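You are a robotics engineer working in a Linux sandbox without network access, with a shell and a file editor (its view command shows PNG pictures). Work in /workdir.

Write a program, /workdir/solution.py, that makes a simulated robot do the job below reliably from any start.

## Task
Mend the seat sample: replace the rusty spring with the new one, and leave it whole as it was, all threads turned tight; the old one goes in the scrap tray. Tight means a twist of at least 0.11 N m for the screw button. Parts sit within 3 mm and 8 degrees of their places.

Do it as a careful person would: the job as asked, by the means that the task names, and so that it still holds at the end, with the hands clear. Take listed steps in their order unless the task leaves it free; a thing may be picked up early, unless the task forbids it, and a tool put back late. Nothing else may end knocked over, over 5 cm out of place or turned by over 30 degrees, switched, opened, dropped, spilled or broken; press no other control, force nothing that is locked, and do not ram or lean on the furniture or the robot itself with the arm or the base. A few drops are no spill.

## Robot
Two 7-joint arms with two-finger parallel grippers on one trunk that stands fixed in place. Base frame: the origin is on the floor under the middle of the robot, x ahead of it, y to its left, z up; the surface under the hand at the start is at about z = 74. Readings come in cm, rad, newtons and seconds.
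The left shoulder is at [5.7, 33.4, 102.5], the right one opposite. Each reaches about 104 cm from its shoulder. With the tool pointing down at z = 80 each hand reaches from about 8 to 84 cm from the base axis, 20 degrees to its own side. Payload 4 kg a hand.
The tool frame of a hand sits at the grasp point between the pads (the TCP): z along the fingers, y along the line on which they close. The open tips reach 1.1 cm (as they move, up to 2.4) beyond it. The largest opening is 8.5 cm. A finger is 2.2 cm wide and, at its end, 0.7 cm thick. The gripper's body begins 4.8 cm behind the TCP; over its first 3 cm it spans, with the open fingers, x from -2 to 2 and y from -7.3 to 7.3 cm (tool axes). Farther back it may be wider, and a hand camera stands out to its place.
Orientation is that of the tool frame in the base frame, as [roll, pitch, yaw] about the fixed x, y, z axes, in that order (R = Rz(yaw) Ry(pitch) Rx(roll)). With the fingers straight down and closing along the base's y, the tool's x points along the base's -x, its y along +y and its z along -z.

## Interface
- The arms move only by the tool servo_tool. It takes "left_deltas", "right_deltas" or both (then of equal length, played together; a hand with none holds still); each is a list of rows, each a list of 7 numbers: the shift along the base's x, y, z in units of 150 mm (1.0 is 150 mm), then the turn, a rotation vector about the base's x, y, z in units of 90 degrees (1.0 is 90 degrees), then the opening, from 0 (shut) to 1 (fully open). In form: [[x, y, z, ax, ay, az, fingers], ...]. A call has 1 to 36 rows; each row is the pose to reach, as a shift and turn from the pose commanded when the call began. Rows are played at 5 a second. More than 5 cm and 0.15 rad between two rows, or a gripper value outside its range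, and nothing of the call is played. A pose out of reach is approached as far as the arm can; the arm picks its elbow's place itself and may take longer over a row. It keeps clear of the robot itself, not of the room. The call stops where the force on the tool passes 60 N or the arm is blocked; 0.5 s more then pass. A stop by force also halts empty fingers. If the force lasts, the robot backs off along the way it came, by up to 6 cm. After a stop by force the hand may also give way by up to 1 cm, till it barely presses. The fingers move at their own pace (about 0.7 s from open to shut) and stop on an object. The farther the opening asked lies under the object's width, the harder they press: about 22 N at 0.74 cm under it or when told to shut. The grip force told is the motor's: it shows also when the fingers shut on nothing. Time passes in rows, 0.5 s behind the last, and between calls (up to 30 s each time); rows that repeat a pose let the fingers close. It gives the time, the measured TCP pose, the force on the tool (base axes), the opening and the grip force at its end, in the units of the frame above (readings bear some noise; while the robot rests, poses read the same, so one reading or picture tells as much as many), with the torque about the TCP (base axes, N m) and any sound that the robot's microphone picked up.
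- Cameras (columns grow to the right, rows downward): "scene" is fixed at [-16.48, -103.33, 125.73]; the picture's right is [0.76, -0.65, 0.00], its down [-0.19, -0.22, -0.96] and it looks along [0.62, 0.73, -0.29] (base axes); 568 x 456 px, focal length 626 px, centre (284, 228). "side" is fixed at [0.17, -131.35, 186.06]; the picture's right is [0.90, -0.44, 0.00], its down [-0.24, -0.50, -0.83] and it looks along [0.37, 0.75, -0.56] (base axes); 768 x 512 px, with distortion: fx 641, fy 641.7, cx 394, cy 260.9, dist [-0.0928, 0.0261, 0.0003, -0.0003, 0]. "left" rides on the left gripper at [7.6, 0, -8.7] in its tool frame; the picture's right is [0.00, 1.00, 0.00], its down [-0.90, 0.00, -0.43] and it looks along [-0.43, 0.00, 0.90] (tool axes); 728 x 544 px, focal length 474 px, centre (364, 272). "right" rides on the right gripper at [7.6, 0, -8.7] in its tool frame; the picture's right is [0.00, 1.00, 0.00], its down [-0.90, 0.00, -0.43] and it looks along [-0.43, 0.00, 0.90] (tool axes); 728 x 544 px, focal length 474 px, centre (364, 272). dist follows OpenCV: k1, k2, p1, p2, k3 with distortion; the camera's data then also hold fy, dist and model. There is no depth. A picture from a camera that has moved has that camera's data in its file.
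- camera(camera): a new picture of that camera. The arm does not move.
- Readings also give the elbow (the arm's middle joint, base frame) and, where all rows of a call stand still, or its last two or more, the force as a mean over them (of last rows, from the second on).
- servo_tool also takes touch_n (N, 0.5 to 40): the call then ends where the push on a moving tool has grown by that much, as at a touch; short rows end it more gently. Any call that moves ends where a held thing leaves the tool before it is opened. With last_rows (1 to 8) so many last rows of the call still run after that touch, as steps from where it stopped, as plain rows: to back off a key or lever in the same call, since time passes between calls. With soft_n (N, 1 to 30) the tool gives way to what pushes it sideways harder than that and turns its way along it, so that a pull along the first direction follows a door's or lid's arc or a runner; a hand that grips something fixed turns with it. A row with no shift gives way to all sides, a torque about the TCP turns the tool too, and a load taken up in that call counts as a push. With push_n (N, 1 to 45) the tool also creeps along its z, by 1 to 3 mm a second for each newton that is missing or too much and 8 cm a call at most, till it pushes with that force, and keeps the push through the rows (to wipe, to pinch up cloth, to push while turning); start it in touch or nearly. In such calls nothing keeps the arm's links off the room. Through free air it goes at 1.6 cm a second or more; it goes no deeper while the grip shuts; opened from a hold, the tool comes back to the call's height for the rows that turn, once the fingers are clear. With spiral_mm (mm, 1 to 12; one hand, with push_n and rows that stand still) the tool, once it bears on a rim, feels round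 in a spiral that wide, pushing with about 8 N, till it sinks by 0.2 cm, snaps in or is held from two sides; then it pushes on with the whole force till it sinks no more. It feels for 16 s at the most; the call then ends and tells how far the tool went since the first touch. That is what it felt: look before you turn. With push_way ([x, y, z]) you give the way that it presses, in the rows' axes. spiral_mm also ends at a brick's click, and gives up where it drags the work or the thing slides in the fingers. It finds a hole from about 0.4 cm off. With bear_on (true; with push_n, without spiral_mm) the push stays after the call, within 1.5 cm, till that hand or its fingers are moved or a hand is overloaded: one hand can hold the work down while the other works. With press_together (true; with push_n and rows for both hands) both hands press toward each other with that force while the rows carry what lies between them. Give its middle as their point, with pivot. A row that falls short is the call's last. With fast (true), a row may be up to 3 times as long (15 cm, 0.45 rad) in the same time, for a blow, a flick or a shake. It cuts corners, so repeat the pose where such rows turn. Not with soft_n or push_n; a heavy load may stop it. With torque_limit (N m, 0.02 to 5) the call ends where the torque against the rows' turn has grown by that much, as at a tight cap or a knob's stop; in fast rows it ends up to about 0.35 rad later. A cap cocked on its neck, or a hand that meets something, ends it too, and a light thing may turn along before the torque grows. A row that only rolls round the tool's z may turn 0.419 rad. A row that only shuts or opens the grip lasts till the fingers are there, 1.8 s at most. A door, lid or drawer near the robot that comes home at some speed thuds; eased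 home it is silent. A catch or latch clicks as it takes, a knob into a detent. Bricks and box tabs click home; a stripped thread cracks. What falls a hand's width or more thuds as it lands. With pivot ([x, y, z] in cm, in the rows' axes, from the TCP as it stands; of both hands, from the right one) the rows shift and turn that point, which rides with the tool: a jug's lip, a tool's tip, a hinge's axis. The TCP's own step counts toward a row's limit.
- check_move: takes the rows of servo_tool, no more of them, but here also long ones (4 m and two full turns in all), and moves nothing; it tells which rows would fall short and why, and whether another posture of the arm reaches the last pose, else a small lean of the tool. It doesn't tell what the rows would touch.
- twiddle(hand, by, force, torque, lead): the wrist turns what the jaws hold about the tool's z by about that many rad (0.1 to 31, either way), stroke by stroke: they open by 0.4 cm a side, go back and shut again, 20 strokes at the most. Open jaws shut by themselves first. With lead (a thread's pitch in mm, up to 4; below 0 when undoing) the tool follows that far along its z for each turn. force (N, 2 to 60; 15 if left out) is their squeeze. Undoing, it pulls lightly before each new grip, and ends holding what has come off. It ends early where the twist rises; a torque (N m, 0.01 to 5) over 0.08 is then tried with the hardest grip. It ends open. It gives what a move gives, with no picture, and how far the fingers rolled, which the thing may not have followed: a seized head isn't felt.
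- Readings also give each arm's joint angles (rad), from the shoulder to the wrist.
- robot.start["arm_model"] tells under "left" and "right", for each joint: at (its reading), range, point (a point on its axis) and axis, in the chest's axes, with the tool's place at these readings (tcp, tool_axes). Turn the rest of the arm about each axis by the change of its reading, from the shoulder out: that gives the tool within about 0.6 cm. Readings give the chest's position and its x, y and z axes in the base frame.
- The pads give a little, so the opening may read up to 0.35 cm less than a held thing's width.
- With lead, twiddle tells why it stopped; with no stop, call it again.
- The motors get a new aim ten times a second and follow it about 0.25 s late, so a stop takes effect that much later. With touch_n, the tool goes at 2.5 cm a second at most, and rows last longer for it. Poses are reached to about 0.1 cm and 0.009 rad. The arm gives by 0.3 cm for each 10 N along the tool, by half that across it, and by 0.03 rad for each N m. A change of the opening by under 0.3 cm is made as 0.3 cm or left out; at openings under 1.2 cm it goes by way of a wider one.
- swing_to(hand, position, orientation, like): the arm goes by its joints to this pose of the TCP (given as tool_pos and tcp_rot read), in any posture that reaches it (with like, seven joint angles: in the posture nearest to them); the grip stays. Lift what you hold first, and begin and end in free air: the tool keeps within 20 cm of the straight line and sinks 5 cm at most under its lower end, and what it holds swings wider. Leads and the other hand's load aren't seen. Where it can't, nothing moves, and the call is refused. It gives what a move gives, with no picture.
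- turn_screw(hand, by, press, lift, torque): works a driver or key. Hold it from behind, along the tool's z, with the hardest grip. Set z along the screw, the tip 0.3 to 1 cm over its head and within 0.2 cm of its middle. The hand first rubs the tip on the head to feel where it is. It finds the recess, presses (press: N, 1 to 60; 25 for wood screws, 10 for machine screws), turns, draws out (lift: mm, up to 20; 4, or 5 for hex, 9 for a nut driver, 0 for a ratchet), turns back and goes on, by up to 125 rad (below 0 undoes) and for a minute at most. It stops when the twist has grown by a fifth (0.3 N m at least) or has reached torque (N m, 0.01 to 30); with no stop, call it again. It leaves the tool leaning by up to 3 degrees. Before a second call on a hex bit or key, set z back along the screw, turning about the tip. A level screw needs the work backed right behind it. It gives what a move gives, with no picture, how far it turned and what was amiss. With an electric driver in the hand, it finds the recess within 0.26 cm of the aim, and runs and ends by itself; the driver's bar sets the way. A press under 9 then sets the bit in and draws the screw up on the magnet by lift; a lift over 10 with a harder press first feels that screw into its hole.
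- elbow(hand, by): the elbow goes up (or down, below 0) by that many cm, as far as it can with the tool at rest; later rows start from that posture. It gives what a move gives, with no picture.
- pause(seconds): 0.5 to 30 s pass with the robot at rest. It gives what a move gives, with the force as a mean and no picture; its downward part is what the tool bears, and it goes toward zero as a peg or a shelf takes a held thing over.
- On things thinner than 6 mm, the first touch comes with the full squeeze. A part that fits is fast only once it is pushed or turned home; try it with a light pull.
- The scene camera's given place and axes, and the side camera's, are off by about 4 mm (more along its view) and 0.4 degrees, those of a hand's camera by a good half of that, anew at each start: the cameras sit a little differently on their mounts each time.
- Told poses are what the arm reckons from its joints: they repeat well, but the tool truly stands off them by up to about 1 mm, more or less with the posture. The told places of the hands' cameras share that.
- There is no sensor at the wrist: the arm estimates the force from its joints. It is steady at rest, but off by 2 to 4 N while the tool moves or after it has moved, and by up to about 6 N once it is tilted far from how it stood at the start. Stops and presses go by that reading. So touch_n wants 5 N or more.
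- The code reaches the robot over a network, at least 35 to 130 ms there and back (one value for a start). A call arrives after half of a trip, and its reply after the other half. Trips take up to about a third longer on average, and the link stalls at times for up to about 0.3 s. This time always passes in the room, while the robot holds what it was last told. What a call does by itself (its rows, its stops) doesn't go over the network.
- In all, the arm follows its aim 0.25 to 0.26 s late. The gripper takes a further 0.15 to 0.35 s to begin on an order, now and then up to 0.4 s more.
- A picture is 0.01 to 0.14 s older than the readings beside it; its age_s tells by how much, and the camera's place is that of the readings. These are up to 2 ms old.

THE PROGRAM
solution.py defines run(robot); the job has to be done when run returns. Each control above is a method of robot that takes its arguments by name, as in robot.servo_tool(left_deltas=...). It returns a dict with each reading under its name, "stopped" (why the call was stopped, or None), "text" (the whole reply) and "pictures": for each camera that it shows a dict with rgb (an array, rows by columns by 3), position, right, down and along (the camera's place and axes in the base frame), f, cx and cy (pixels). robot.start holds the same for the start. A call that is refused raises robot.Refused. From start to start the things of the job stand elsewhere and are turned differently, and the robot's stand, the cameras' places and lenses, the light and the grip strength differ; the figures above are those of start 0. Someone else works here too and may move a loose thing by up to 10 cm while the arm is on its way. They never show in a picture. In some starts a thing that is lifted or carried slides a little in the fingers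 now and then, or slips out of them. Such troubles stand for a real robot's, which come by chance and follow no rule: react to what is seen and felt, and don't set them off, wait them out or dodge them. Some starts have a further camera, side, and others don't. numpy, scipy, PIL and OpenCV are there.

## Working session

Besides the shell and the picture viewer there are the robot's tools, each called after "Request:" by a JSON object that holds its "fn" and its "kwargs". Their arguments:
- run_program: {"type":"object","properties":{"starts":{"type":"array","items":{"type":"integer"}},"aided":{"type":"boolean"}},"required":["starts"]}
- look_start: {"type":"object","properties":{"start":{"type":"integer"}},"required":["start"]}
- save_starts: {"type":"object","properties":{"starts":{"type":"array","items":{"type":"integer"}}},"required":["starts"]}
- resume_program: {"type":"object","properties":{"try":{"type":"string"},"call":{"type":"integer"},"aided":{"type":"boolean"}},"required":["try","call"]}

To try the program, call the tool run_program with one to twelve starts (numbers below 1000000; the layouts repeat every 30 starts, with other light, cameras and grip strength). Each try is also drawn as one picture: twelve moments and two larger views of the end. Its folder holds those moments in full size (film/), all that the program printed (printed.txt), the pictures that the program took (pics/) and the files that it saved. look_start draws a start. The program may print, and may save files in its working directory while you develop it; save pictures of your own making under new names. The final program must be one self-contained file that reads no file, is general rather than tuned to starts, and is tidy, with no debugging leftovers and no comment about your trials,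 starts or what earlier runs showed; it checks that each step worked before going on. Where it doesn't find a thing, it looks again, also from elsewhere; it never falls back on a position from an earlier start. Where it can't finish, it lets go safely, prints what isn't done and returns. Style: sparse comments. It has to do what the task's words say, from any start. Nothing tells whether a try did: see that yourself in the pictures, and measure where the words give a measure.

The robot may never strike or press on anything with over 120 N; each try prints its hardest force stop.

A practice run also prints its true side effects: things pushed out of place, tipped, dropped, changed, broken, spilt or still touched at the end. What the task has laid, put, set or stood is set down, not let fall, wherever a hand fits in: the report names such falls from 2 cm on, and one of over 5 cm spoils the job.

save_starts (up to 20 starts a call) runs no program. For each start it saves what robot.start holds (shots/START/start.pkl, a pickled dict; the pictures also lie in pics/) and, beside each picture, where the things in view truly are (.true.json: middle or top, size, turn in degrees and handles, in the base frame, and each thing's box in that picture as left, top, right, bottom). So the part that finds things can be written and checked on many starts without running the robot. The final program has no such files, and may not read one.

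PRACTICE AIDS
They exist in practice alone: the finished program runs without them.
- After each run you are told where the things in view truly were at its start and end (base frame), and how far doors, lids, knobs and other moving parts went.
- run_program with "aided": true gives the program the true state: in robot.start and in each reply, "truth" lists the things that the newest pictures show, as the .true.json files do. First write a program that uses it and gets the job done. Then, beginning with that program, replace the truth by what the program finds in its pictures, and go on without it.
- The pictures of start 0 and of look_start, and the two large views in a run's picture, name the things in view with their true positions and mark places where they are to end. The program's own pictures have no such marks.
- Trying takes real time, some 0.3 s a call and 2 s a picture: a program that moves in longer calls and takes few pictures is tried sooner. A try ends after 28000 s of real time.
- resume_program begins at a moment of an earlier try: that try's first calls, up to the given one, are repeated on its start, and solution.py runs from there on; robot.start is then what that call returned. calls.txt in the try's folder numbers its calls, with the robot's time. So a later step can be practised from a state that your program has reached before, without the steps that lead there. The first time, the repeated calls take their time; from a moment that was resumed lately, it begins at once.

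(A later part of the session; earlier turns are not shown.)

```bash
cd /workdir && cat dev/x3.py && cat dev/build.py dev/wrap.py dev/off.py && ls runs | tail -30
```

```text
# drop each part once on its way and take pictures of where it lands
import random as _r
class Dropped(Exception): pass
_play=Arm.play; _ARM=[None]
def _pl(self,steps,**o):
    if _ARM[0] is None or not self.load or len(steps)<=_ARM[0]:
        if _ARM[0] is not None and self.load: _ARM[0]-=len(steps)
        return _play(self,steps,**o)
    k=_ARM[0]; _ARM[0]=None; steps=steps[:k+3]
    rows=[[*map(float,np.r_[np.divide(s,15),np.divide(v,np.pi/2)]),(self.opening if i<k else min(8.5,self.width+1.0))/8.5] for i,(s,v) in enumerate(steps)]
    self.call('servo_tool',**{self.name+'_deltas':rows}); self.opening=rows[-1][6]*8.5; self.aim=self.pose; self.load=None
    raise Dropped
Arm.play=_pl
_lift=Job.lift
def _lf(self,arm):
    _lift(self,arm); n={Pad:9,Button:11,Spring:22}[type(arm.load)]; _ARM[0]=_r.randrange(n)
Job.lift=_lf
def EXPERIMENT(job):
    _r.seed(round(job.left.readings['left_tool_pos'][0]*100)); job.survey()
    for (title,step,args),part in zip(job.steps()[1:9],job.buttons+job.pads[::-1]+[job.rusty,job.spring]):
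        _log('====','step',0,title)
        try: step(*args); _log('NODROP',part.name); _ARM[0]=None; continue
        except Dropped: pass
        except Setback as e:
            _log('SETBACK',e); _ARM[0]=None; job.left.let_go(8.5); job.right.let_go(8.5); job.left.rise(99); return
        arm=max(job.arms,key=lambda a:np.linalg.norm(a.pose.p-a.shoulder-(30,-a.side,8))); p=arm.pose.p; _log('DROP',part.name,p,'call',_N[0])
        arm.call('pause',seconds=2); arm.fingers(8.5)
        for h in(1.57,-1.0):
            job.travel(arm,pointing_down(arm.drawn_in(np.r_[p[:2]+6*np.array([np.cos(h),np.sin(h)]),107]),h)); arm.look()
        for k,x,y,z,h in LOOKOUTS[:3]:
            job.travel(job.left,pointing_down(job.left.drawn_in(np.r_[job.sample.p[:2]+(x,y),74+z]),h)); job.left.look()
        _log('ENDDROP'); part.pose=None
        if isinstance(part,Pad):
            t=[t for t in job.left.readings.get('truth',[]) if t['name']==part.name]
            if t and t[0]['centre'][2]>84:
                _log('ONSAMPLE')
                if t[0]['tilt']>8 or abs(t[0]['centre'][0]-job.sample.p[0])>.5: return
                job.fitted.append(part); Job.lift=_lift
                try: job.remove_pad(part)
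                except Setback as e: _log('SETBACK',e); job.left.let_go(7); job.left.rise(99); return
                Job.lift=_lf
"""build.py final | dev [last] | resume RUN first [last] ; env EXP=file adds an experiment"""
import sys,glob,os
src=''.join(open(f).read() for f in sorted(glob.glob('/workdir/src/[a-y]_*.py')))
a=sys.argv[1:]
if a[0]!='final':
    state,first,last=(None,0,int(a[1]) if len(a)>1 else None) if a[0]=='dev' else (a[1],int(a[2]),int(a[3]) if len(a)>3 else None)
    src+=f'\nSTATE,FIRST,LAST,EXPERIMENT={state!r},{first},{last},None\n'+open('/workdir/dev/wrap.py').read()
    if os.environ.get('EXP'): src+=open(os.environ['EXP']).read()
    if state: os.system(f"grep '==== step {first} ' /workdir/runs/{state}/log.txt")
compile(src,'solution.py','exec'); open('/workdir/solution.py','w').write(src); print(len(src.split('\n')),'lines')


# ---- development wrapper
import builtins as _b, pickle as _pk, time as _t, os as _os, traceback as _tb
np.set_printoptions(precision=2,suppress=True,linewidth=250)
_T0=_t.time(); _N=[0]; _TRUTH={}; _HELD={}; _PIC=[None]
def _log(*a):
    with open('log.txt','a') as f: _b.print(*a,file=f)
def print(*a):
    _b.print(*a); _log('PRINT',*a)
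_call=Arm.call
def _c(self,control,**kw):
    try: r=_call(self,control,**kw)
    except Exception as e:
        _N[0]+=0; _log('REFUSED',control,e); raise
    _N[0]+=1; h=self.name; L=self.readings
    rows=kw.get(h+'_deltas'); opt={k:v for k,v in kw.items() if not k.endswith('deltas') and k not in('hand','camera')}
    if control=='camera':
        _PIC[0]=_N[0]; _log(f"#{_N[0]} pic {h}")
        _pk.dump(dict(cam={k:v for k,v in r['pictures'][h].items() if k!='rgb'},tool=(self.pose.p,self.pose.R),width=self.width,mount=self.mount and (self.mount.p,self.mount.R),wood=self.wood,hand=h,truth=r.get('truth'),hold=self.load and (self.load.name,self.hold.p,self.hold.R)),open(f'v{_N[0]}.pkl','wb'))
    else:
        d=f"n={len(rows)} d={np.array(rows[-1][:3])*15} a={np.array(rows[-1][3:6])*np.pi/2} o={rows[-1][6]*8.5:.1f}" if rows else control
        _log(f"#{_N[0]}[{L['time']:.0f}|{_t.time()-_T0:.0f}] {h[0]} {d} {opt or ''} -> {self.pose.p} h={self.heading:.2f} q7={self.read('joint angles')[6]:.2f} el={self.read('elbow')[1]:.0f} F={self.read('force')} Tz={self.read('torque')[2]} w={self.width} gf={self.read('gripper_force')}",'STOP' if r.get('stopped') else '')
        extra=[l for l in r['text'].split('\n') if l and not l.startswith(('time','left_','right_','chest','hardest','stops so far','left joints allow','right joints allow'))]
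        if extra: _log('     ~',' | '.join(extra)[:260])
    if self.load and r.get('truth'):
        key={'right button':'screw button','left button':'screw button'}.get(self.load.name,self.load.name)
        ts=[t for t in r['truth'] if t['name']==key and 'tilt' in t]
        if ts:
            t=min(ts,key=lambda t:np.linalg.norm(t['centre']-self.pose.p)); c=self.pose.inverse()(t['centre']); o=_HELD.get(h)
            if o is None or np.linalg.norm(c-o[0])>.3 or abs(t['tilt']-o[1])>3: _log('     H',key,c,'tilt',t['tilt'],'' if o is None else 'CHANGED'); _HELD[h]=(c,t['tilt'])
    else: _HELD[h]=None
    if control=='camera':
        for t in [t for t in r.get('truth') or [] if 'centre' in t and 'tilt' in t]:
            k=t['name']; v=(tuple(t['centre']),t['yaw'],t['tilt']); S=_TRUTH.setdefault(k,set())
            if v not in S and k not in('frame block',) and 'card' not in k:
                if _N[0]>6 or 'spring' in k or 'cover' in k: _log('     T',k,*v,t['foot_top_z'][0])
                S.add(v)
    return r
Arm.call=_c
def _trace(cls,name,show):
    f=getattr(cls,name) if cls else globals()[name]
    def g(*a,**k):
        r=f(*a,**k); _log('    ',name,show(r,*a,**k)); return r
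    setattr(cls,name,g) if cls else globals().__setitem__(name,g)
def _ps(P): return f"{P.p} h={np.degrees(P.heading):.2f} tilt={np.degrees(P.tilt):.2f}" if P else 'None'
for _cls in(Part,Round,Pad): _trace(_cls,'fit_resting',lambda r,s,v,st,*a,**k:f"{s.name} {_ps(r.pose)} moved={r.pose.p-st.p} m={r.match:.2f}/{r.sure:.2f} s={r.seen:.2f}")
for _cls in(Pad,Round): _trace(_cls,'fit_held',lambda r,s,v,st,*a,**k:f"{s.name} hold={(v.tool.inverse()*r.pose).p} rot={np.degrees(turn_vector((v.tool.inverse()*r.pose).R@np.diag([1,-1,-1])))} world={_ps(r.pose)} m={r.match:.2f} s={r.seen:.2f}")
_trace(Pad,'fit_between',lambda r,s,v:f"{s.name} {_ps(r.pose)} moved={r.pose.p-s.pose.p} m={r.match:.2f}")
_trace(None,'find_rod',lambda r,v,g,*a,**k:f"{r} moved={None if r is None else r-g}")
_trace(None,'find_mount',lambda r,v:r and f"{r.p} {turn_vector(r.R)*1000}")
_trace(Job,'free_spot',lambda r,s,a,p,*x,**k:f"{p.name} {_ps(r)} rel={r.p-s.sample.p}")
_trace(Job,'inspect',lambda r,s,*a,**k:_ps(s.sample))
_trace(Job,'feel_table',lambda r,s,*a,**k:s.table.top)
_trace(Job,'ease',lambda r,s,l,z,c:f"{s.left.load.name[:4]} to {l:.2f} size {z} lag {r-l} slip {s.left.hold(s.left.load.pinch)[2]-(s.left.load.grip-s.left.load.pinch)[2]:.2f} pitch {np.degrees(turn_vector(s.left.hold.R@np.diag([1,-1,-1])))[1]:.1f} gf {s.left.read('gripper_force')}")
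_trace(Job,'hangs',lambda r,s,*a:r)
_trace(Arm,'tug',lambda r,s,*a,**k:r)
def _save(job,path):
    robot=job.left.robot
    for a in job.arms: a.robot=None
    pics=job.left.readings.pop('pictures',None)
    def enc(o):
        if isinstance(o,Pose): return ('Pose',o.p,o.R)
        if isinstance(o,Part): return ('Part',o.name)
        if isinstance(o,list): return ('list',[enc(x) for x in o])
        return ('raw',o)
    skip=('arms','left','right','table','pads','buttons','parts','rusty','spring','tray')
    st=dict(job={k:enc(v) for k,v in job.__dict__.items() if k not in skip},table=job.table.__dict__,n=_N[0],arm_model=job.left.readings['arm_model'],
        parts={p.name:{k:enc(v) for k,v in p.__dict__.items() if k not in('solid','grip','wide','tight','colour','height','level')} for p in job.parts},
        arms=[{k:enc(getattr(a,k)) for k in('opening','mount','wood','load','hold')} for a in job.arms])
    _pk.dump(st,open(path,'wb'))
    for a in job.arms: a.robot=robot
def _load(robot,path):
    st=_pk.load(open(path,'rb')); robot.start.setdefault('arm_model',st['arm_model']); job=Job(robot)
    def dec(e):
        if e[0]=='Pose': return Pose(e[1],e[2])
        if e[0]=='Part': return [p for p in job.parts if p.name==e[1]][0]
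        if e[0]=='list': return [dec(x) for x in e[1]]
        return e[1]
    for k,v in st['job'].items(): setattr(job,k,dec(v))
    job.table.__dict__.update(st['table']); _N[0]=st['n']
    for p in job.parts:
        for k,v in st['parts'][p.name].items(): setattr(p,k,dec(v))
    for a,d in zip(job.arms,st['arms']):
        for k,v in d.items(): setattr(a,k,dec(v))
    return job
_persist=Job.persist
def _p(self,title,step,arguments):
    k=[s[0] for s in _steps(self)].index(title)
    _log(f'==== step {k} {title} at call {_N[0]}'); _save(self,f'state{k}.pkl')
    return _persist(self,title,step,arguments)
Job.persist=_p
_steps=Job.steps
Job.steps=lambda self:_steps(self)[FIRST:LAST]
def run(robot):
    job=_load(robot,f'/workdir/runs/{STATE}/state{FIRST}.pkl') if STATE else Job(robot)
    try: EXPERIMENT(job) if EXPERIMENT else job.work()
    except Exception:
        _log(_tb.format_exc()); _b.print(_tb.format_exc()[-600:])
    _log('END',_N[0],job.left.readings['time'],_t.time()-_T0)
import pickle,json,glob,sys,os
src=''.join(open(f).read() for f in sorted(glob.glob('/workdir/src/[a-y]_*.py')))
open('/tmp/whole.py','w').write(src)
exec(compile(src,'/tmp/whole.py','exec'))
np.set_printoptions(precision=3,suppress=True,linewidth=200)
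_View=View
def View(p,tool,w,mount,wood):
    if np.linalg.norm(mount.p)<2: mount=mount*tool.inverse()*Pose(p['position'],np.transpose([p[k] for k in('right','down','along')]))
    return _View(p,tool,w,mount,wood)
def toolof(r,h): return Pose(r[h+'_tool_pos'],Rotation.from_euler('xyz',r[h+'_tcp_rot']).as_matrix())
def startview(s,h,mount=Pose()):
    st=pickle.load(open(f'/workdir/shots/{s}/start.pkl','rb')); p=st['pictures'][h]
    return View(p,toolof(st,h),st[h+'_gripper_width'],mount,table_colour(p['rgb']))
def starttruth(s):
    T=[]
    for c in('left','right','scene','side'):
        f=f'/workdir/shots/{s}/pics/000_{c}.true.json'
        if os.path.exists(f):
            for t in json.load(open(f))['things']:
                if not any(u['name']==t['name'] and u['centre']==t['centre'] for u in T): T.append(t)
    return T
def oldview(path,s,mount=Pose(),h='left'):
    p=pickle.load(open('/workdir/runs/'+path+'.pkl','rb')); st=pickle.load(open(f'/workdir/shots/{s}/start.pkl','rb'))
    v=View(p,toolof(p['read'],h),p['read'][h+'_gripper_width'],mount,table_colour(st['pictures'][h]['rgb'])); v.truth=p['truth']; v.read=p['read']
    return v
def canvas(v,s=1,gamma=1): return cv2.resize((255*(v.rgb[...,::-1]/255)**gamma).astype(np.uint8),None,fx=s,fy=s,interpolation=cv2.INTER_CUBIC)
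def dots(im,uv,s=1,c=(0,0,255),r=1):
    for u in uv:
        if abs(u).max()<3000: cv2.circle(im,tuple(np.round(((u+.5)*s-.5)*16).astype(int)),int(r*16),c,-1,cv2.LINE_AA,4)
def overlay(v,pose,model,s=1,im=None,c=(0,0,255),gamma=1,nar=0):
    im=canvas(v,s,gamma) if im is None else im
    pose=pose*Pose(R=np.diag([1,1-nar,1]))
    for e in model(v,pose): dots(im,v.project(pose(e.points)),s,c)
    return im
def grid(ims,cols,out='/tmp/m.png',scale=1):
    h=max(i.shape[0] for i in ims);w=max(i.shape[1] for i in ims)
    M=np.zeros((-(-len(ims)//cols)*h,cols*w,3),np.uint8)
    for k,i in enumerate(ims): M[k//cols*h:k//cols*h+i.shape[0],k%cols*w:k%cols*w+i.shape[1]]=i
    cv2.imwrite(out,cv2.resize(M,None,fx=scale,fy=scale,interpolation=cv2.INTER_AREA))
def around(im,v,X,r,s):
    u=((v.project(np.array(X,float))+.5)*s).astype(int)+600; im=cv2.copyMakeBorder(im,600,600,600,600,0)
    u=np.clip(u,r,[im.shape[1]-r,im.shape[0]-r])
    return im[u[1]-r:u[1]+r,u[0]-r:u[0]+r]
PAL={'wood':(120,180,220),'yellow':(0,255,255),'pink':(200,120,255),'blue':(255,100,0),'green':(0,200,0),'grey':(200,200,200),'rust':(0,80,200),'red':(0,0,255)}
def classes(v):
    im=np.zeros(v.rgb.shape,np.uint8)
    for k,c in PAL.items(): im[v.mask(k)>0]=c
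    im[v.open==0]//=3
    return im
_M={}
def mount_of(s,h='left'):
    if (s,h) not in _M: _M[s,h]=find_mount(startview(s,h))
    return _M[s,h]
def runview(run,n):
    d=pickle.load(open(f'/workdir/runs/{run}/v{n}.pkl','rb')); p=dict(d['cam'])
    ns=sorted(int(os.path.basename(f)[1:-4]) for f in glob.glob(f'/workdir/runs/{run}/v*.pkl'))
    fs=[f for f in sorted(glob.glob(f'/workdir/runs/{run}/pics/*.png')) if not os.path.basename(f).startswith('000')]
    fs.sort(key=lambda f:int(os.path.basename(f).split('_')[0])); f=[fs[-len(ns):][ns.index(n)]]
    p['rgb']=cv2.imread(f[0])[...,::-1].copy()
    M=Pose(*d['mount']) if d['mount'] else Pose()
    if d['mount'] and np.linalg.norm(M.p)<2:
        for k in ns:
            e=pickle.load(open(f'/workdir/runs/{run}/v{k}.pkl','rb'))
            if e['hand']==d['hand']: M=M*Pose(*e['tool']).inverse()*Pose(e['cam']['position'],np.transpose([e['cam'][k] for k in('right','down','along')])); break
    v=View(p,Pose(*d['tool']),d['width'],M,d['wood'] if d['wood'] is not None else table_colour(p['rgb'])); v.truth=d['truth']; v.hold=d['hold']; v.width=d['width']
    return v
class _Rb: pass
def newjob(s=0):
    r=_Rb(); r.start=pickle.load(open(f'/workdir/shots/{s}/start.pkl','rb')); return Job(r)

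import re
def logged(run,pat):
    """(picture number, step, line) of log lines that match"""
    n=st=None
    for l in open(f'/workdir/runs/{run}/log.txt'):
        m=re.match(r'#(\d+) pic',l)
        if m: n=int(m[1])
        if l.startswith('==== step'): st=int(l.split()[2])
        if re.search(pat,l): yield n,st,l
def vec(l,k=0): return np.array(re.findall(r'\[(.*?)\]',l)[k].split(),float)
def posed(l): return upright(vec(l),np.radians(float(re.search(r'h=(\S+)',l)[1])))
019_start24
019_start3
019_start6
019_start9
020_start0
020_start13
020_start17
020_start3
020_start6
020_start9
021_start31
021_start32
021_start35
021_start37
021_start38
021_start41
021_start42
021_start44
021_start45
021_start46
021_start48
021_start49
022_start60
022_start62
022_start65
022_start71
022_start73
022_start76
022_start82
022_start87
```

```bash
cd /workdir && for r in runs/022*; do echo "== $r"; grep -hE "DROP|SETBACK|ONSAMPLE|Error|Traceback" $r/log.txt | cut -c1-160 | grep -v ENDDROP; tail -3 $r/printed.txt | cut -c1-200; done
```

```text
== runs/022_start60
DROP right button [ 61.44 -13.45  99.41] call 109
DROP left button [73.   26.98 78.55] call 193
DROP cover pad [50.33  8.88 99.45] call 238
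DROP soft foam pad [47.05  8.98 89.69] call 290
DROP firm foam pad [60.57  8.54 99.38] call 357
ONSAMPLE
SETBACK the firm foam pad sticks on the rods and slips in the fingers
== runs/022_start62
DROP right button [55.59 -1.02 99.45] call 92
DROP left button [56.03 39.   89.06] call 172
DROP cover pad [41.04 13.01 87.37] call 219
DROP soft foam pad [40.98 13.01 99.39] call 270
SETBACK the firm foam pad sticks on the rods
== runs/022_start65
DROP right button [ 46.88 -19.51  99.43] call 96
DROP left button [58.9  38.03 99.49] call 176
DROP cover pad [65.54 18.52 99.47] call 217
ONSAMPLE
DROP soft foam pad [52.01 19.05 99.4 ] call 302
DROP firm foam pad [52.   19.   84.72] call 353
DROP felt pad [51.9  18.97 99.43] call 407
DROP rusty spring [65.57 21.28 99.47] call 435
DROP new spring [61.81 28.71 99.44] call 460
== runs/022_start71
DROP right button [60.34  0.63 99.46] call 91
DROP left button [57.03 38.98 89.04] call 174
DROP cover pad [46.93  9.99 99.49] call 219
DROP soft foam pad [60.4  13.42 99.46] call 266
ONSAMPLE
SETBACK the soft foam pad sticks on the rods
== runs/022_start73
DROP right button [ 57.01 -17.95  82.1 ] call 89
DROP left button [54.97 33.99 88.94] call 169
DROP cover pad [69.03 16.97 99.48] call 216
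DROP soft foam pad [69.04 16.89 83.51] call 263
DROP firm foam pad [66.31 15.31 99.38] call 319
DROP felt pad [69.03 16.88 90.17] call 373
DROP rusty spring [ 43.37 -22.2   99.39] call 404
DROP new spring [55.46 11.13 90.82] call 429
== runs/022_start76
DROP right button [ 61.47 -13.46  99.41] call 94
DROP left button [60.56 21.44 99.45] call 175
DROP cover pad [47.04  9.   99.43] call 220
SETBACK the soft foam pad sticks on the rods and slips in the fingers
== runs/022_start82
DROP right button [47.04  0.99 78.54] call 100
DROP left button [74.05 27.94 78.64] call 190
DROP cover pad [60.7  23.76 99.4 ] call 233
ONSAMPLE
== runs/022_start87
DROP right button [ 55.17 -10.8   99.29] call 84
DROP left button [68.07 31.02 99.44] call 161
DROP cover pad [42.   13.97 99.44] call 205
DROP soft foam pad [41.98 14.03 80.29] call 254
DROP firm foam pad [42.   13.99 84.77] call 310
DROP felt pad [42.03 14.   99.38] call 365
DROP rusty spring [ 43.39 -17.43  99.41] call 399
DROP new spring [55.45 16.15 89.32] call 428
```

```bash
cd /workdir && cat dev/lg.sh dev/sl.sh dev/ev.sh dev/raw.sh; echo; grep -n -B60 SETBACK runs/022_start62/log.txt | grep -vE "fit_held|~" | cut -c1-230 | tail -50
```

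```text
#!/bin/bash
# lg.sh RUN [from-step] [to-step] : events only
awk -v a="${2:-0}" -v b="${3:-99}" '/^==== step/{s=$3} s>=a&&s<=b' /workdir/runs/$1/log.txt | grep -v 'approached as far as the arm can: row 1$' | grep -E "${P:-^====|PRINT|STOP|fit_|find_|free_spot|inspect|feel|REFUSED|END|Error|  T }" | cut -c1-${W:-175}
#!/bin/bash
# sl.sh RUN from to : compact slide view
awk -v a="${2:-0}" -v b="${3:-99}" '/^==== step/{s=$3} s>=a&&s<=b' /workdir/runs/$1/log.txt | python3 -c "
import sys,re
o=''
for l in sys.stdin:
    m=re.match(r'\s+ease (\w+) to (\S+) size (\S+) lag \[(.*?)\] slip (\S+) pitch (\S+) gf (\S+)',l)
    if m: a,b=map(float,m[4].split()); o+=f\" {float(m[2]):.1f}{'' if m[3]=='0.0' else '~'}({a:.1f},{b:.1f} s{float(m[5]):.1f} p{float(m[6]):.0f})\".replace('0.','.')
    elif l.startswith('===='): o+='\n'+l[5:].strip()+':'
    elif l.startswith('PRINT'): o+=' !'+l.split(': ')[-1].strip()[-30:]+'\n   '
    elif 'CHANGED' in l and len(sys.argv)>1: o+=' H'+l.strip()[2:-8]
print(o)" $4
#!/bin/bash
# ev.sh RUN pattern before after [nth]: raw log around the nth PRINT matching
n=$(awk -v p="$2" -v k="${5:-1}" '/^#[0-9]+/{n=substr($1,2)+0} /PRINT/ && $0~p {if(++c==k){print n; exit}}' /workdir/runs/$1/log.txt)
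bash /workdir/dev/raw.sh $1 $((n-$3)) $((n+$4))
#!/bin/bash
# raw.sh RUN firstcall lastcall
awk -v a="$2" -v b="$3" '/^#[0-9]+/{n=substr($1,2)+0} n>=a&&n<=b' /workdir/runs/$1/log.txt | grep -v "approached as far" | sed -E 's/\[[0-9]+\|[0-9]+\]//; s/q7=[^ ]* el=[^ ]* //; s/ Tz=[^ ]*//; s/ +/ /g; s/\[ /[/g; s/a=\[-?0\. -?0\. -?0\. ?\] //; s/ foam pad| pad//g; s/.touch_n.: /t/; s/; the commanded.*//' | grep -vE "${V:-^#[0-9]+ pic}" | cut -c1-${W:-170}

482-#302[532|1200] l n=3 d=[0.01 0.08 0.78] a=[-0.  0.  0.] o=4.7 {'touch_n': 12.0} -> [55.49 13.5  90.48] h=1.57 q7=-1.61 el=15 F=[0.8, -3.0, 1.3] Tz=0.02 w=4.83 gf=2.9 
483-     H firm foam pad [-0.    0.01  1.48] tilt 2 
484-#303 pic left
485-     T firm foam pad (55.5, 13.5, 89.0) -90.0 2 87.5
487-     ease firm to 14.21 size 0.0 lag [ 0.29 -0.68] slip 0.16 pitch 2.1 gf 2.9
488-#304[536|1213] l n=18 d=[0.01 0.06 0.17] a=[-0.04  0.    0.  ] o=4.7 {'touch_n': 12.0} -> [55.52 13.58 90.69] h=1.57 q7=-1.58 el=16 F=[0.9, -2.2, -0.1] Tz=0.13 w=4.83 gf=2.2 
489-#305 pic left
490-     T firm foam pad (55.5, 13.5, 89.2) -90.0 2 87.8
492-     ease firm to 14.21 size 0.07 lag [ 0.39 -0.39] slip 0.18 pitch 3.9 gf 2.2
493-#306[543|1233] l n=30 d=[-0.01  0.05  0.01] a=[-0.03  0.    0.  ] o=4.7 {'touch_n': 12.0} -> [55.53 13.59 90.65] h=1.58 q7=-1.55 el=17 F=[1.7, -2.3, 0.3] Tz=-0.06 w=4.8 gf=2.5 
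494-#307 pic left
495-     T firm foam pad (55.5, 13.5, 89.2) -90.0 1 87.9
497-     ease firm to 14.21 size 0.12 lag [ 0.23 -0.24] slip 0.14 pitch 5.1 gf 2.5
498-#308[545|1237] l n=3 d=[-0.    0.04  0.79] a=[-0.02  0.    0.  ] o=4.7 {'touch_n': 12.0} -> [55.53 13.72 91.43] h=1.58 q7=-1.55 el=17 F=[0.9, -2.2, 0.1] Tz=0.04 w=4.83 gf=2.6 
499-#309 pic left
500-     T firm foam pad (55.5, 13.5, 89.9) -90.0 1 88.7
502-     ease firm to 15.03 size 0.0 lag [ 0.23 -0.35] slip 0.16 pitch 6.4 gf 2.6
503-#310[549|1248] l n=18 d=[-0.01  0.02  0.03] a=[-0.02  0.    0.  ] o=4.7 {'touch_n': 12.0} -> [55.52 13.73 91.43] h=1.59 q7=-1.53 el=18 F=[2.1, -3.5, 2.8] Tz=-0.01 w=4.83 gf=2.9 
504-#311 pic left
505-     T firm foam pad (55.5, 13.5, 90.0) -90.0 1 89.0
507-     ease firm to 15.03 size 0.07 lag [-0.13  0.  ] slip 0.17 pitch 6.2 gf 2.9
508-#312[551|1252] l n=3 d=[-0.   -0.02  0.84] a=[ 0. -0.  0.] o=4.7 {'touch_n': 12.0} -> [55.5  13.7  92.34] h=1.58 q7=-1.54 el=18 F=[1.9, -0.9, 1.3] Tz=-0.13 w=4.83 gf=3.3 
509-#313 pic left
510-     T firm foam pad (55.5, 13.5, 90.9) -90.0 1 89.8
512-     ease firm to 15.84 size 0.0 lag [ 0.12 -0.06] slip 0.18 pitch 6.5 gf 3.3
513-#314[552|1255] l n=3 d=[-0.    0.01  0.81] a=[-0.01  0.    0.  ] o=4.7 {'touch_n': 12.0} -> [55.45 13.71 93.12] h=1.59 q7=-1.54 el=18 F=[2.5, -0.9, 0.8] Tz=-0.06 w=4.83 gf=2.6 
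514-#315 pic left
515-     T firm foam pad (55.5, 13.5, 91.6) -90.0 1 90.5
517-     ease firm to 16.65 size 0.0 lag [-0.22  0.21] slip 0.18 pitch 5.9 gf 2.6
518-#316[554|1260] l n=3 d=[ 0.02 -0.02  0.82] a=[ 0.01  0.   -0.  ] o=4.7 {'touch_n': 12.0} -> [55.52 13.7  93.98] h=1.59 q7=-1.57 el=18 F=[1.2, -0.3, 1.5] Tz=-0.01 w=4.83 gf=3.0 
519-#317 pic left
520-     T firm foam pad (55.5, 13.5, 92.5) -90.0 0 91.5
522-     ease firm to 17.46 size 0.0 lag [ 0.06 -0.01] slip 0.20 pitch 6.2 gf 3.0
523-#318[555|1265] l n=3 d=[-0.01 -0.    0.81] a=[-0.  0.  0.] o=4.7 {'touch_n': 12.0} -> [55.5  13.69 94.72] h=1.59 q7=-1.57 el=18 F=[0.8, -0.8, 0.4] Tz=-0.05 w=4.83 gf=2.8 
524-#319 pic left
525-     T firm foam pad (55.5, 13.5, 93.3) -90.0 2 91.8
527-     ease firm to 18.28 size 0.0 lag [-0.52  0.41] slip 0.20 pitch 4.1 gf 2.8
528-#320[560|1279] l n=18 d=[ 0.   -0.06  0.03] a=[ 0.04  0.   -0.  ] o=4.7 {'touch_n': 12.0} -> [55.54 13.69 94.82] h=1.59 q7=-1.60 el=18 F=[1.7, -1.2, 3.1] Tz=-0.08 w=4.83 gf=2.4 
529-#321 pic left
531-     ease firm to 18.28 size 0.07 lag [-0.33  0.34] slip 0.24 pitch 2.8 gf 2.4
532-#322[566|1297] l n=30 d=[-0.01 -0.06  0.02] a=[ 0.02 -0.    0.  ] o=4.7 {'touch_n': 12.0} -> [55.49 13.63 94.79] h=1.59 q7=-1.62 el=17 F=[2.1, -1.5, 1.3] Tz=-0.01 w=4.83 gf=3.0 
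533-#323 pic left
535-     ease firm to 18.28 size 0.12 lag [-0.4   0.34] slip 0.24 pitch 1.3 gf 3.0
536-#324[572|1316] l n=36 d=[ 0.   -0.06  0.01] a=[ 0.03  0.   -0.  ] o=4.7 {'touch_n': 12.0} -> [55.55 13.46 94.84] h=1.58 q7=-1.63 el=17 F=[0.3, -1.0, 0.9] Tz=0.07 w=4.8 gf=2.5 STOP
538-#325 pic left
539-     T firm foam pad (55.6, 13.5, 93.2) -90.0 2 91.8
541-     ease firm to 18.28 size 0.2 lag [-0.46  0.48] slip 0.25 pitch -0.1 gf 2.5
542:SETBACK the firm foam pad sticks on the rods
```

```bash
cd /workdir && grep -n -B70 SETBACK runs/022_start76/log.txt | grep -vE "fit_held|~" | cut -c1-230 | tail -50
```

```text
375-ENDDROP
376-==== step 0 take off the soft foam pad
377-#237[429|1186] l n=9 d=[ 16.09 -13.52  -4.56] a=[ 0.   -0.   -1.04] o=8.5  -> [ 60.78  14.88 105.46] h=1.56 q7=-1.78 el=23 F=[-1.1, -0.3, 1.6] Tz=0.17 w=8.5 gf=0.0 
378-#238 pic left
379-     fit_resting soft foam pad [60.54  8.5  89.22] h=90.06 tilt=0.77 moved=[-0.1   0.08  0.07] m=0.98/0.96 s=1.00
380-     hangs False
381-     fit_resting soft foam pad [60.53  8.48 89.15] h=90.04 tilt=0.00 moved=[-0.11  0.06  0.  ] m=0.92/0.75 s=1.00
382-     fit_resting soft foam pad [60.53  8.48 89.15] h=90.04 tilt=0.00 moved=[0.03 0.48 0.  ] m=0.92/0.75 s=1.00
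383-     fit_resting soft foam pad [60.53 11.99 89.15] h=90.03 tilt=0.00 moved=[ 0.03 -0.01  0.  ] m=0.89/0.15 s=0.83
384-     fit_resting soft foam pad [60.54  4.44 89.15] h=90.04 tilt=0.00 moved=[0.04 0.44 0.  ] m=0.74/0.16 s=0.93
385-     fit_resting soft foam pad [60.53 16.18 89.15] h=90.02 tilt=0.00 moved=[0.03 0.18 0.  ] m=0.89/0.22 s=0.70
386-#239[431|1188] l n=4 d=[ -0.2    2.18 -10.7 ] a=[ 0.   -0.    0.01] o=8.5  -> [60.5  17.07 94.67] h=1.57 q7=-1.74 el=23 F=[0.0, 1.2, 1.9] Tz=0.05 w=8.5 gf=0.0 
387-#240 pic left
388-     find_rod [60.5  21.31 73.95] moved=[-0.02  0.03  0.  ]
389-#241[433|1191] l n=5 d=[  0.02 -17.2    0.02] a=[-0.  0. -0.] o=8.5  -> [60.57 -0.1  94.68] h=1.57 q7=-2.02 el=14 F=[-0.6, 1.0, 0.6] Tz=0.07 w=8.5 gf=0.1 
390-#242 pic left
391-     find_rod [60.55 -4.25 73.95] moved=[0.01 0.07 0.  ]
392-     inspect [60.53  8.51 73.95] h=90.11 tilt=0.00
393-#243[434|1193] l n=1 d=[0. 0. 0.] a=[0. 0. 0.] o=7.0  -> [60.57 -0.14 94.73] h=1.57 q7=-2.02 el=14 F=[-1.1, 1.4, 0.7] Tz=0.05 w=7.03 gf=0.0 
394-#244[435|1195] l n=2 d=[ 0.02 -0.02  4.72] a=[ 0.  0. -0.] o=7.0  -> [60.58 -0.06 99.48] h=1.57 q7=-2.03 el=14 F=[-0.2, 1.1, 1.5] Tz=0.08 w=7.03 gf=0.0 
395-#245[436|1196] l n=3 d=[-0.04  8.6  -0.01] a=[-0. -0. -0.] o=7.0  -> [60.47  8.47 99.44] h=1.57 q7=-1.89 el=19 F=[-1.2, 1.3, 2.0] Tz=0.04 w=7.03 gf=0.1 
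396-#246[438|1196] l n=2 d=[ 0.02  0.   -5.35] a=[0. 0. 0.] o=7.0  -> [60.56  8.43 94.13] h=1.57 q7=-1.87 el=18 F=[-0.2, -0.3, 2.8] Tz=0.0 w=7.03 gf=0.1 
397-#247[439|1198] l n=6 d=[-0.01  0.02 -2.61] a=[ 0. -0.  0.] o=7.0 {'touch_n': 12.0} -> [60.55  8.47 91.45] h=1.57 q7=-1.87 el=18 F=[-0.1, 1.5, 0.7] Tz=0.0 w=7.03 gf=0.1 
398-#248 pic left
399-     fit_between soft foam pad [60.54  8.48 89.15] h=90.06 tilt=0.00 moved=[ 0.01  0.   -0.  ] m=0.96
400-#249[440|1199] l n=1 d=[0.01 0.   0.01] a=[ 0. -0.  0.] o=7.0  -> [60.56  8.47 91.5 ] h=1.57 q7=-1.87 el=18 F=[-0.2, 1.5, 0.8] Tz=0.0 w=7.03 gf=0.0 
401-#250[442|1203] l n=1 d=[0. 0. 0.] a=[0. 0. 0.] o=4.7  -> [60.56  8.46 91.6 ] h=1.57 q7=-1.87 el=18 F=[-0.1, 1.4, 2.4] Tz=0.08 w=4.83 gf=2.9 
402-#251[442|1206] l n=1 d=[0. 0. 0.] a=[0. 0. 0.] o=4.7  -> [60.56  8.46 91.6 ] h=1.57 q7=-1.87 el=18 F=[-0.1, 1.3, 2.8] Tz=0.09 w=4.83 gf=3.7 
403-#252[443|1209] l n=1 d=[0. 0. 0.] a=[0. 0. 0.] o=4.7  -> [60.56  8.46 91.6 ] h=1.57 q7=-1.87 el=18 F=[-0.1, 1.2, 2.8] Tz=0.09 w=4.83 gf=2.9 
404-#253[444|1212] l n=1 d=[0. 0. 0.] a=[0. 0. 0.] o=4.7  -> [60.56  8.46 91.6 ] h=1.57 q7=-1.87 el=18 F=[-0.1, 1.2, 2.8] Tz=0.08 w=4.83 gf=3.0 
405-#254[445|1214] l n=1 d=[0. 0. 0.] a=[0. 0. 0.] o=4.7  -> [60.56  8.46 91.6 ] h=1.57 q7=-1.87 el=18 F=[0.0, 1.3, 2.7] Tz=0.08 w=4.83 gf=3.1 
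406-#255[446|1217] l n=3 d=[-0.03  0.05  0.7 ] a=[0. 0. 0.] o=4.7 {'touch_n': 12.0} -> [60.55  8.55 92.14] h=1.57 q7=-1.87 el=18 F=[-0.1, 0.0, 0.5] Tz=0.08 w=4.79 gf=2.5 
407-     H soft foam pad [ 0.05 -0.05  1.64] tilt 0 
408-#256 pic left
409-     T soft foam pad (60.5, 8.6, 90.5) -90.0 0 89.7
411-     ease soft to 15.98 size 0.0 lag [-0.25 -0.19] slip 0.08 pitch -0.0 gf 2.5
412-#257[447|1219] l n=3 d=[-0.01 -0.01  0.91] a=[0. 0. 0.] o=4.7 {'touch_n': 12.0} -> [60.53  8.55 93.16] h=1.57 q7=-1.87 el=18 F=[-0.1, 0.7, -0.7] Tz=-0.01 w=4.79 gf=2.5 
413-#258 pic left
414-     T soft foam pad (60.5, 8.6, 91.5) -90.0 0 90.7
416-     ease soft to 16.77 size 0.0 lag [-0.    0.02] slip 0.09 pitch 0.1 gf 2.5
417-#259[448|1222] l n=3 d=[-0.   -0.01  0.79] a=[-0.  0. -0.] o=4.7 {'touch_n': 12.0} -> [60.56  8.48 93.96] h=1.57 q7=-1.87 el=18 F=[0.1, 1.1, 0.2] Tz=0.08 w=4.79 gf=2.6 
418-#260 pic left
419-     T soft foam pad (60.5, 8.5, 92.3) -90.0 0 91.5
421-     ease soft to 17.55 size 0.0 lag [0.01 0.03] slip 0.09 pitch 0.1 gf 2.6
422-#261[450|1225] l n=3 d=[-0.01  0.01  0.78] a=[0. 0. 0.] o=4.7 {'touch_n': 12.0} -> [60.54  8.49 94.68] h=1.57 q7=-1.87 el=18 F=[-0.3, 1.4, 1.1] Tz=0.04 w=4.79 gf=2.8 
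423-     H soft foam pad [ 0.01 -0.04  2.28] tilt 0 CHANGED
424-#262 pic left
425-     T soft foam pad (60.5, 8.5, 92.4) -90.0 0 91.6
427-     ease soft to 18.33 size 0.0 lag [-0.68 -0.66] slip 0.72 pitch 0.1 gf 2.8
428:SETBACK the soft foam pad sticks on the rods and slips in the fingers
```

```bash
cd /workdir && cp -r src /tmp/src_ctx7 && grep -h PRINT runs/021*/log.txt | sed -E 's/(left|right) button/button/g' | sort | uniq -c | sort -rn | head -30; python3 dev/build.py final && python3 dev/mock.py 2>&1 | tail -5
```

```text
      9 PRINT Trying to put back the firm foam pad: the firm foam pad sticks on the rods
      5 PRINT Trying to take off the felt pad: the felt pad is nowhere to be seen
      2 PRINT Trying to screw on the button: the button is not between the fingers
      2 PRINT Trying to put back the firm foam pad: the firm foam pad is not in the hand
      1 PRINT Trying to take off the soft foam pad: the soft foam pad sticks on the rods
      1 PRINT Trying to take off the soft foam pad: the soft foam pad is not in the hand
      1 PRINT Trying to take off the felt pad: the felt pad sticks on the rods
      1 PRINT Trying to take off the felt pad: the felt pad is not in the hand
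      1 PRINT Trying to take off the cover pad: the cover pad is not in the hand
      1 PRINT Trying to put back the soft foam pad: the soft foam pad is not in the hand
      1 PRINT Trying to put back the firm foam pad: the left hand met something on its way
      1 PRINT Trying to put back the felt pad: the felt pad is not in the hand
      1 PRINT Not done: take off the felt pad; scrap the rusty spring; fit the new spring; put back the felt pad; put back the firm foam pad; put back the soft foam pad; put back the cover pad; screw on the button; screw on the button
      1 PRINT Not done: put back the firm foam pad; put back the soft foam pad; put back the cover pad; screw on the button; screw on the button
1393 lines
mock done 1323 1107
```

```bash
cd /workdir && python3 dev/build.py final && head -3 solution.py && tail -3 solution.py
```

```text
1393 lines
"""Mends the seat sample: buttons off, pads off, springs swapped, pads on, buttons tight.

Lengths are in cm and angles in rad. A part's own frame has its origin in the middle of

def run(robot):
    Job(robot).work()
```

Request:
{"fn": "run_program", "kwargs": {"starts": [100,101]}}

```text
start 100: the program ran to its end; ended at 1273 s after 786 calls; force stops 0; side effects: none; picture: runs/023_start100/film.png
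truly, at the start (base frame, cm): frame block middle [65.5, 21.3, 77.9], turned -90.0 degrees; frame block middle [65.5, -4.3, 77.9], turned -90.0 degrees; seat slat middle [65.5, 8.5, 80.1], turned -90.0 degrees; spring middle [65.5, 16.6, 83.2], turned -90.0 degrees; spring middle [57.1, 37.0, 77.0], turned 124.0 degrees; spring middle [65.5, 5.8, 83.2], turned -90.0 degrees; spring middle [65.5, 0.4, 83.2], turned -90.0 degrees; edge foam block middle [65.5, 21.3, 83.2], turned -90.0 degrees; edge foam block middle [65.5, -4.3, 83.2], turned -90.0 degrees; felt pad middle [65.5, 8.5, 86.8], turned -90.0 degrees; firm foam pad middle [65.5, 8.5, 88.3], turned -90.0 degrees; soft foam pad middle [65.5, 8.5, 90.0], turned -90.0 degrees; cover pad middle [65.5, 8.5, 91.7], turned -90.0 degrees; screw button middle [65.5, 21.3, 93.4], turned -90.0 degrees; screw button middle [65.5, -4.3, 93.4], turned -90.0 degrees; rusty spring middle [65.5, 11.2, 83.2], turned -90.0 degrees
truly, at the end (base frame, cm): frame block middle [65.5, 21.3, 77.9], turned -90.0 degrees; frame block middle [65.5, -4.3, 77.9], turned -90.0 degrees; seat slat middle [65.5, 8.5, 80.1], turned -90.0 degrees; spring middle [65.5, 16.6, 83.1], turned -90.0 degrees; spring middle [65.5, 11.2, 83.1], turned -175.0 degrees; spring middle [65.5, 5.8, 83.1], turned -90.0 degrees; spring middle [65.5, 0.4, 83.1], turned -90.0 degrees; edge foam block middle [65.5, 21.4, 83.1], turned -90.0 degrees; edge foam block middle [65.5, -4.3, 83.1], turned -90.0 degrees; felt pad middle [65.5, 8.5, 86.7], turned -90.0 degrees; firm foam pad middle [65.5, 8.6, 88.2], turned -90.0 degrees; soft foam pad middle [65.5, 8.6, 89.9], turned -90.0 degrees; cover pad middle [65.5, 8.5, 91.6], turned -90.0 degrees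; screw button middle [65.5, 21.3, 93.4], turned -20.0 degrees; screw button middle [65.5, -4.3, 93.4], turned -66.0 degrees; rusty spring middle [53.7, -18.5, 77.4], turned -90.0 degrees

start 101: the program ran to its end; ended at 60 s after 55 calls; force stops 0; side effects: none; picture: runs/023_start101/film.png
truly, at the start (base frame, cm): frame block middle [60.5, 26.3, 77.9], turned -90.0 degrees; frame block middle [60.5, 0.7, 77.9], turned -90.0 degrees; seat slat middle [60.5, 13.5, 80.1], turned -90.0 degrees; spring middle [60.5, 21.6, 83.2], turned -90.0 degrees; spring middle [43.9, 27.8, 77.0], turned 84.0 degrees; spring middle [60.5, 10.8, 83.2], turned -90.0 degrees; spring middle [60.5, 5.4, 83.2], turned -90.0 degrees; edge foam block middle [60.5, 26.3, 83.2], turned -90.0 degrees; edge foam block middle [60.5, 0.7, 83.2], turned -90.0 degrees; felt pad middle [60.5, 13.5, 86.8], turned -90.0 degrees; firm foam pad middle [60.5, 13.5, 88.3], turned -90.0 degrees; soft foam pad middle [60.5, 13.5, 90.0], turned -90.0 degrees; cover pad middle [60.5, 13.5, 91.7], turned -90.0 degrees; screw button middle [60.5, 26.3, 93.4], turned -90.0 degrees; screw button middle [60.5, 0.7, 93.4], turned -90.0 degrees; rusty spring middle [60.5, 16.2, 83.2], turned -90.0 degrees
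truly, at the end (base frame, cm): frame block middle [60.5, 26.3, 77.9], turned -90.0 degrees; frame block middle [60.5, 0.7, 77.9], turned -90.0 degrees; seat slat middle [60.5, 13.5, 80.1], turned -90.0 degrees; spring middle [60.5, 21.6, 83.2], turned -90.0 degrees; spring middle [43.9, 27.8, 77.0], turned 84.0 degrees; spring middle [60.5, 10.8, 83.2], turned -90.0 degrees; spring middle [60.5, 5.4, 83.2], turned -90.0 degrees; edge foam block middle [60.5, 26.3, 83.2], turned -90.0 degrees; edge foam block middle [60.5, 0.7, 83.2], turned -90.0 degrees; felt pad middle [60.5, 13.5, 86.8], turned -90.0 degrees; firm foam pad middle [60.5, 13.5, 88.3], turned -90.0 degrees; soft foam pad middle [60.5, 13.5, 90.0], turned -90.0 degrees; cover pad middle [60.5, 13.5, 91.7], turned -90.0 degrees; screw button middle [60.5, 26.3, 93.4], turned -90.0 degrees; screw button middle [60.5, 0.7, 93.4], turned -90.0 degrees; rusty spring middle [60.5, 16.2, 83.2], turned -90.0 degrees
Trying to take off the right button: row 1 steps farther than a row can; nothing moved
Trying to take off the right button: row 1 steps farther than a row can; nothing moved
Trying to take off the right button: row 1 steps farther than a row can; nothing moved
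Trying to take off the right button: row 1 steps farther than a row can; nothing moved
Trying to take off the right button: row 1 steps farther than a row can; nothing moved
Trying to take off the right button: row 1 steps farther than a row can; nothing moved
Withdrawing: the left hand met something on its way
Not done: take off the right button; take off the left button; take off the cover pad; take off the soft foam pad; take off the firm foam pad; take off the felt pad; scrap the rusty spring; fit the new spring; put back the felt pad; put back the firm foam pad; put back the soft foam pad; put back the cover pad; screw on the left button; screw on the right button
```

```bash
cd /workdir && ls runs/023_start101; cut -c1-260 runs/023_start101/calls.txt | tail -32
```

```text
calls.txt
film
film.png
pics
printed.txt
solution.py
18 30.5 s servo_tool
19 32.4 s servo_tool
20 34.6 s servo_tool
21 35.6 s elbow
22 36.4 s servo_tool
23 37.3 s elbow
24 37.4 s camera
25 38.8 s servo_tool
26 39.8 s servo_tool
27 40.7 s elbow
28 41.6 s servo_tool
29 42.5 s elbow
30 42.6 s camera
31 43.4 s servo_tool
32 44.5 s elbow
33 45.3 s servo_tool
34 46.2 s elbow
35 46.3 s camera
36 47.3 s servo_tool
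37 48.2 s elbow
38 49.1 s servo_tool
39 50.0 s elbow
40 50.0 s camera
41 51.1 s servo_tool
42 52.1 s elbow
43 53.0 s servo_tool
44 53.8 s elbow
45 53.9 s camera
46 54.8 s servo_tool
47 55.8 s elbow
48 58.9 s servo_tool
49 59.8 s servo_tool
```

View /workdir/runs/023_start101/film.png

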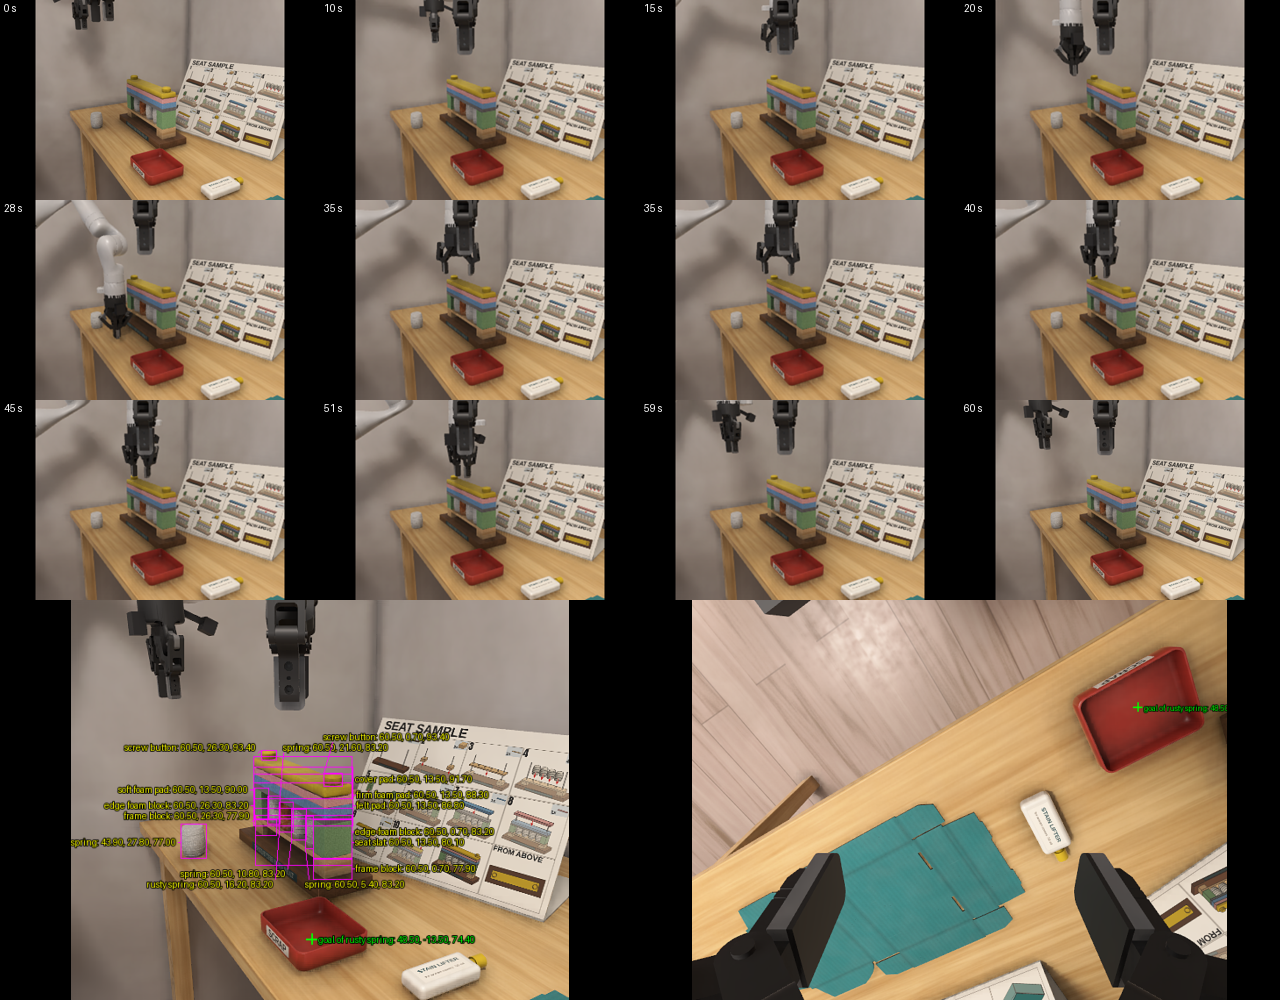

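```bash
cd /workdir && python3 dev/build.py dev 2
```

```text
1495 lines
```

Request:
{"fn": "run_program", "kwargs": {"starts": [101], "aided": true}}

```text
start 101: the program ran to its end; ended at 60 s after 55 calls; force stops 0; side effects: none; picture: runs/024_start101/film.png
truly, at the start (base frame, cm): frame block middle [60.5, 26.3, 77.9], turned -90.0 degrees; frame block middle [60.5, 0.7, 77.9], turned -90.0 degrees; seat slat middle [60.5, 13.5, 80.1], turned -90.0 degrees; spring middle [60.5, 21.6, 83.2], turned -90.0 degrees; spring middle [43.9, 27.8, 77.0], turned 84.0 degrees; spring middle [60.5, 10.8, 83.2], turned -90.0 degrees; spring middle [60.5, 5.4, 83.2], turned -90.0 degrees; edge foam block middle [60.5, 26.3, 83.2], turned -90.0 degrees; edge foam block middle [60.5, 0.7, 83.2], turned -90.0 degrees; felt pad middle [60.5, 13.5, 86.8], turned -90.0 degrees; firm foam pad middle [60.5, 13.5, 88.3], turned -90.0 degrees; soft foam pad middle [60.5, 13.5, 90.0], turned -90.0 degrees; cover pad middle [60.5, 13.5, 91.7], turned -90.0 degrees; screw button middle [60.5, 26.3, 93.4], turned -90.0 degrees; screw button middle [60.5, 0.7, 93.4], turned -90.0 degrees; rusty spring middle [60.5, 16.2, 83.2], turned -90.0 degrees
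truly, at the end (base frame, cm): frame block middle [60.5, 26.3, 77.9], turned -90.0 degrees; frame block middle [60.5, 0.7, 77.9], turned -90.0 degrees; seat slat middle [60.5, 13.5, 80.1], turned -90.0 degrees; spring middle [60.5, 21.6, 83.2], turned -90.0 degrees; spring middle [43.9, 27.8, 77.0], turned 84.0 degrees; spring middle [60.5, 10.8, 83.2], turned -90.0 degrees; spring middle [60.5, 5.4, 83.2], turned -90.0 degrees; edge foam block middle [60.5, 26.3, 83.2], turned -90.0 degrees; edge foam block middle [60.5, 0.7, 83.2], turned -90.0 degrees; felt pad middle [60.5, 13.5, 86.8], turned -90.0 degrees; firm foam pad middle [60.5, 13.5, 88.3], turned -90.0 degrees; soft foam pad middle [60.5, 13.5, 90.0], turned -90.0 degrees; cover pad middle [60.5, 13.5, 91.7], turned -90.0 degrees; screw button middle [60.5, 26.3, 93.4], turned -90.0 degrees; screw button middle [60.5, 0.7, 93.4], turned -90.0 degrees; rusty spring middle [60.5, 16.2, 83.2], turned -90.0 degrees
Trying to take off the right button: row 1 steps farther than a row can; nothing moved
Trying to take off the right button: row 1 steps farther than a row can; nothing moved
Trying to take off the right button: row 1 steps farther than a row can; nothing moved
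Trying to take off the right button: row 1 steps farther than a row can; nothing moved
Trying to take off the right button: row 1 steps farther than a row can; nothing moved
Trying to take off the right button: row 1 steps farther than a row can; nothing moved
Withdrawing: the left hand met something on its way
Not done: take off the right button
```

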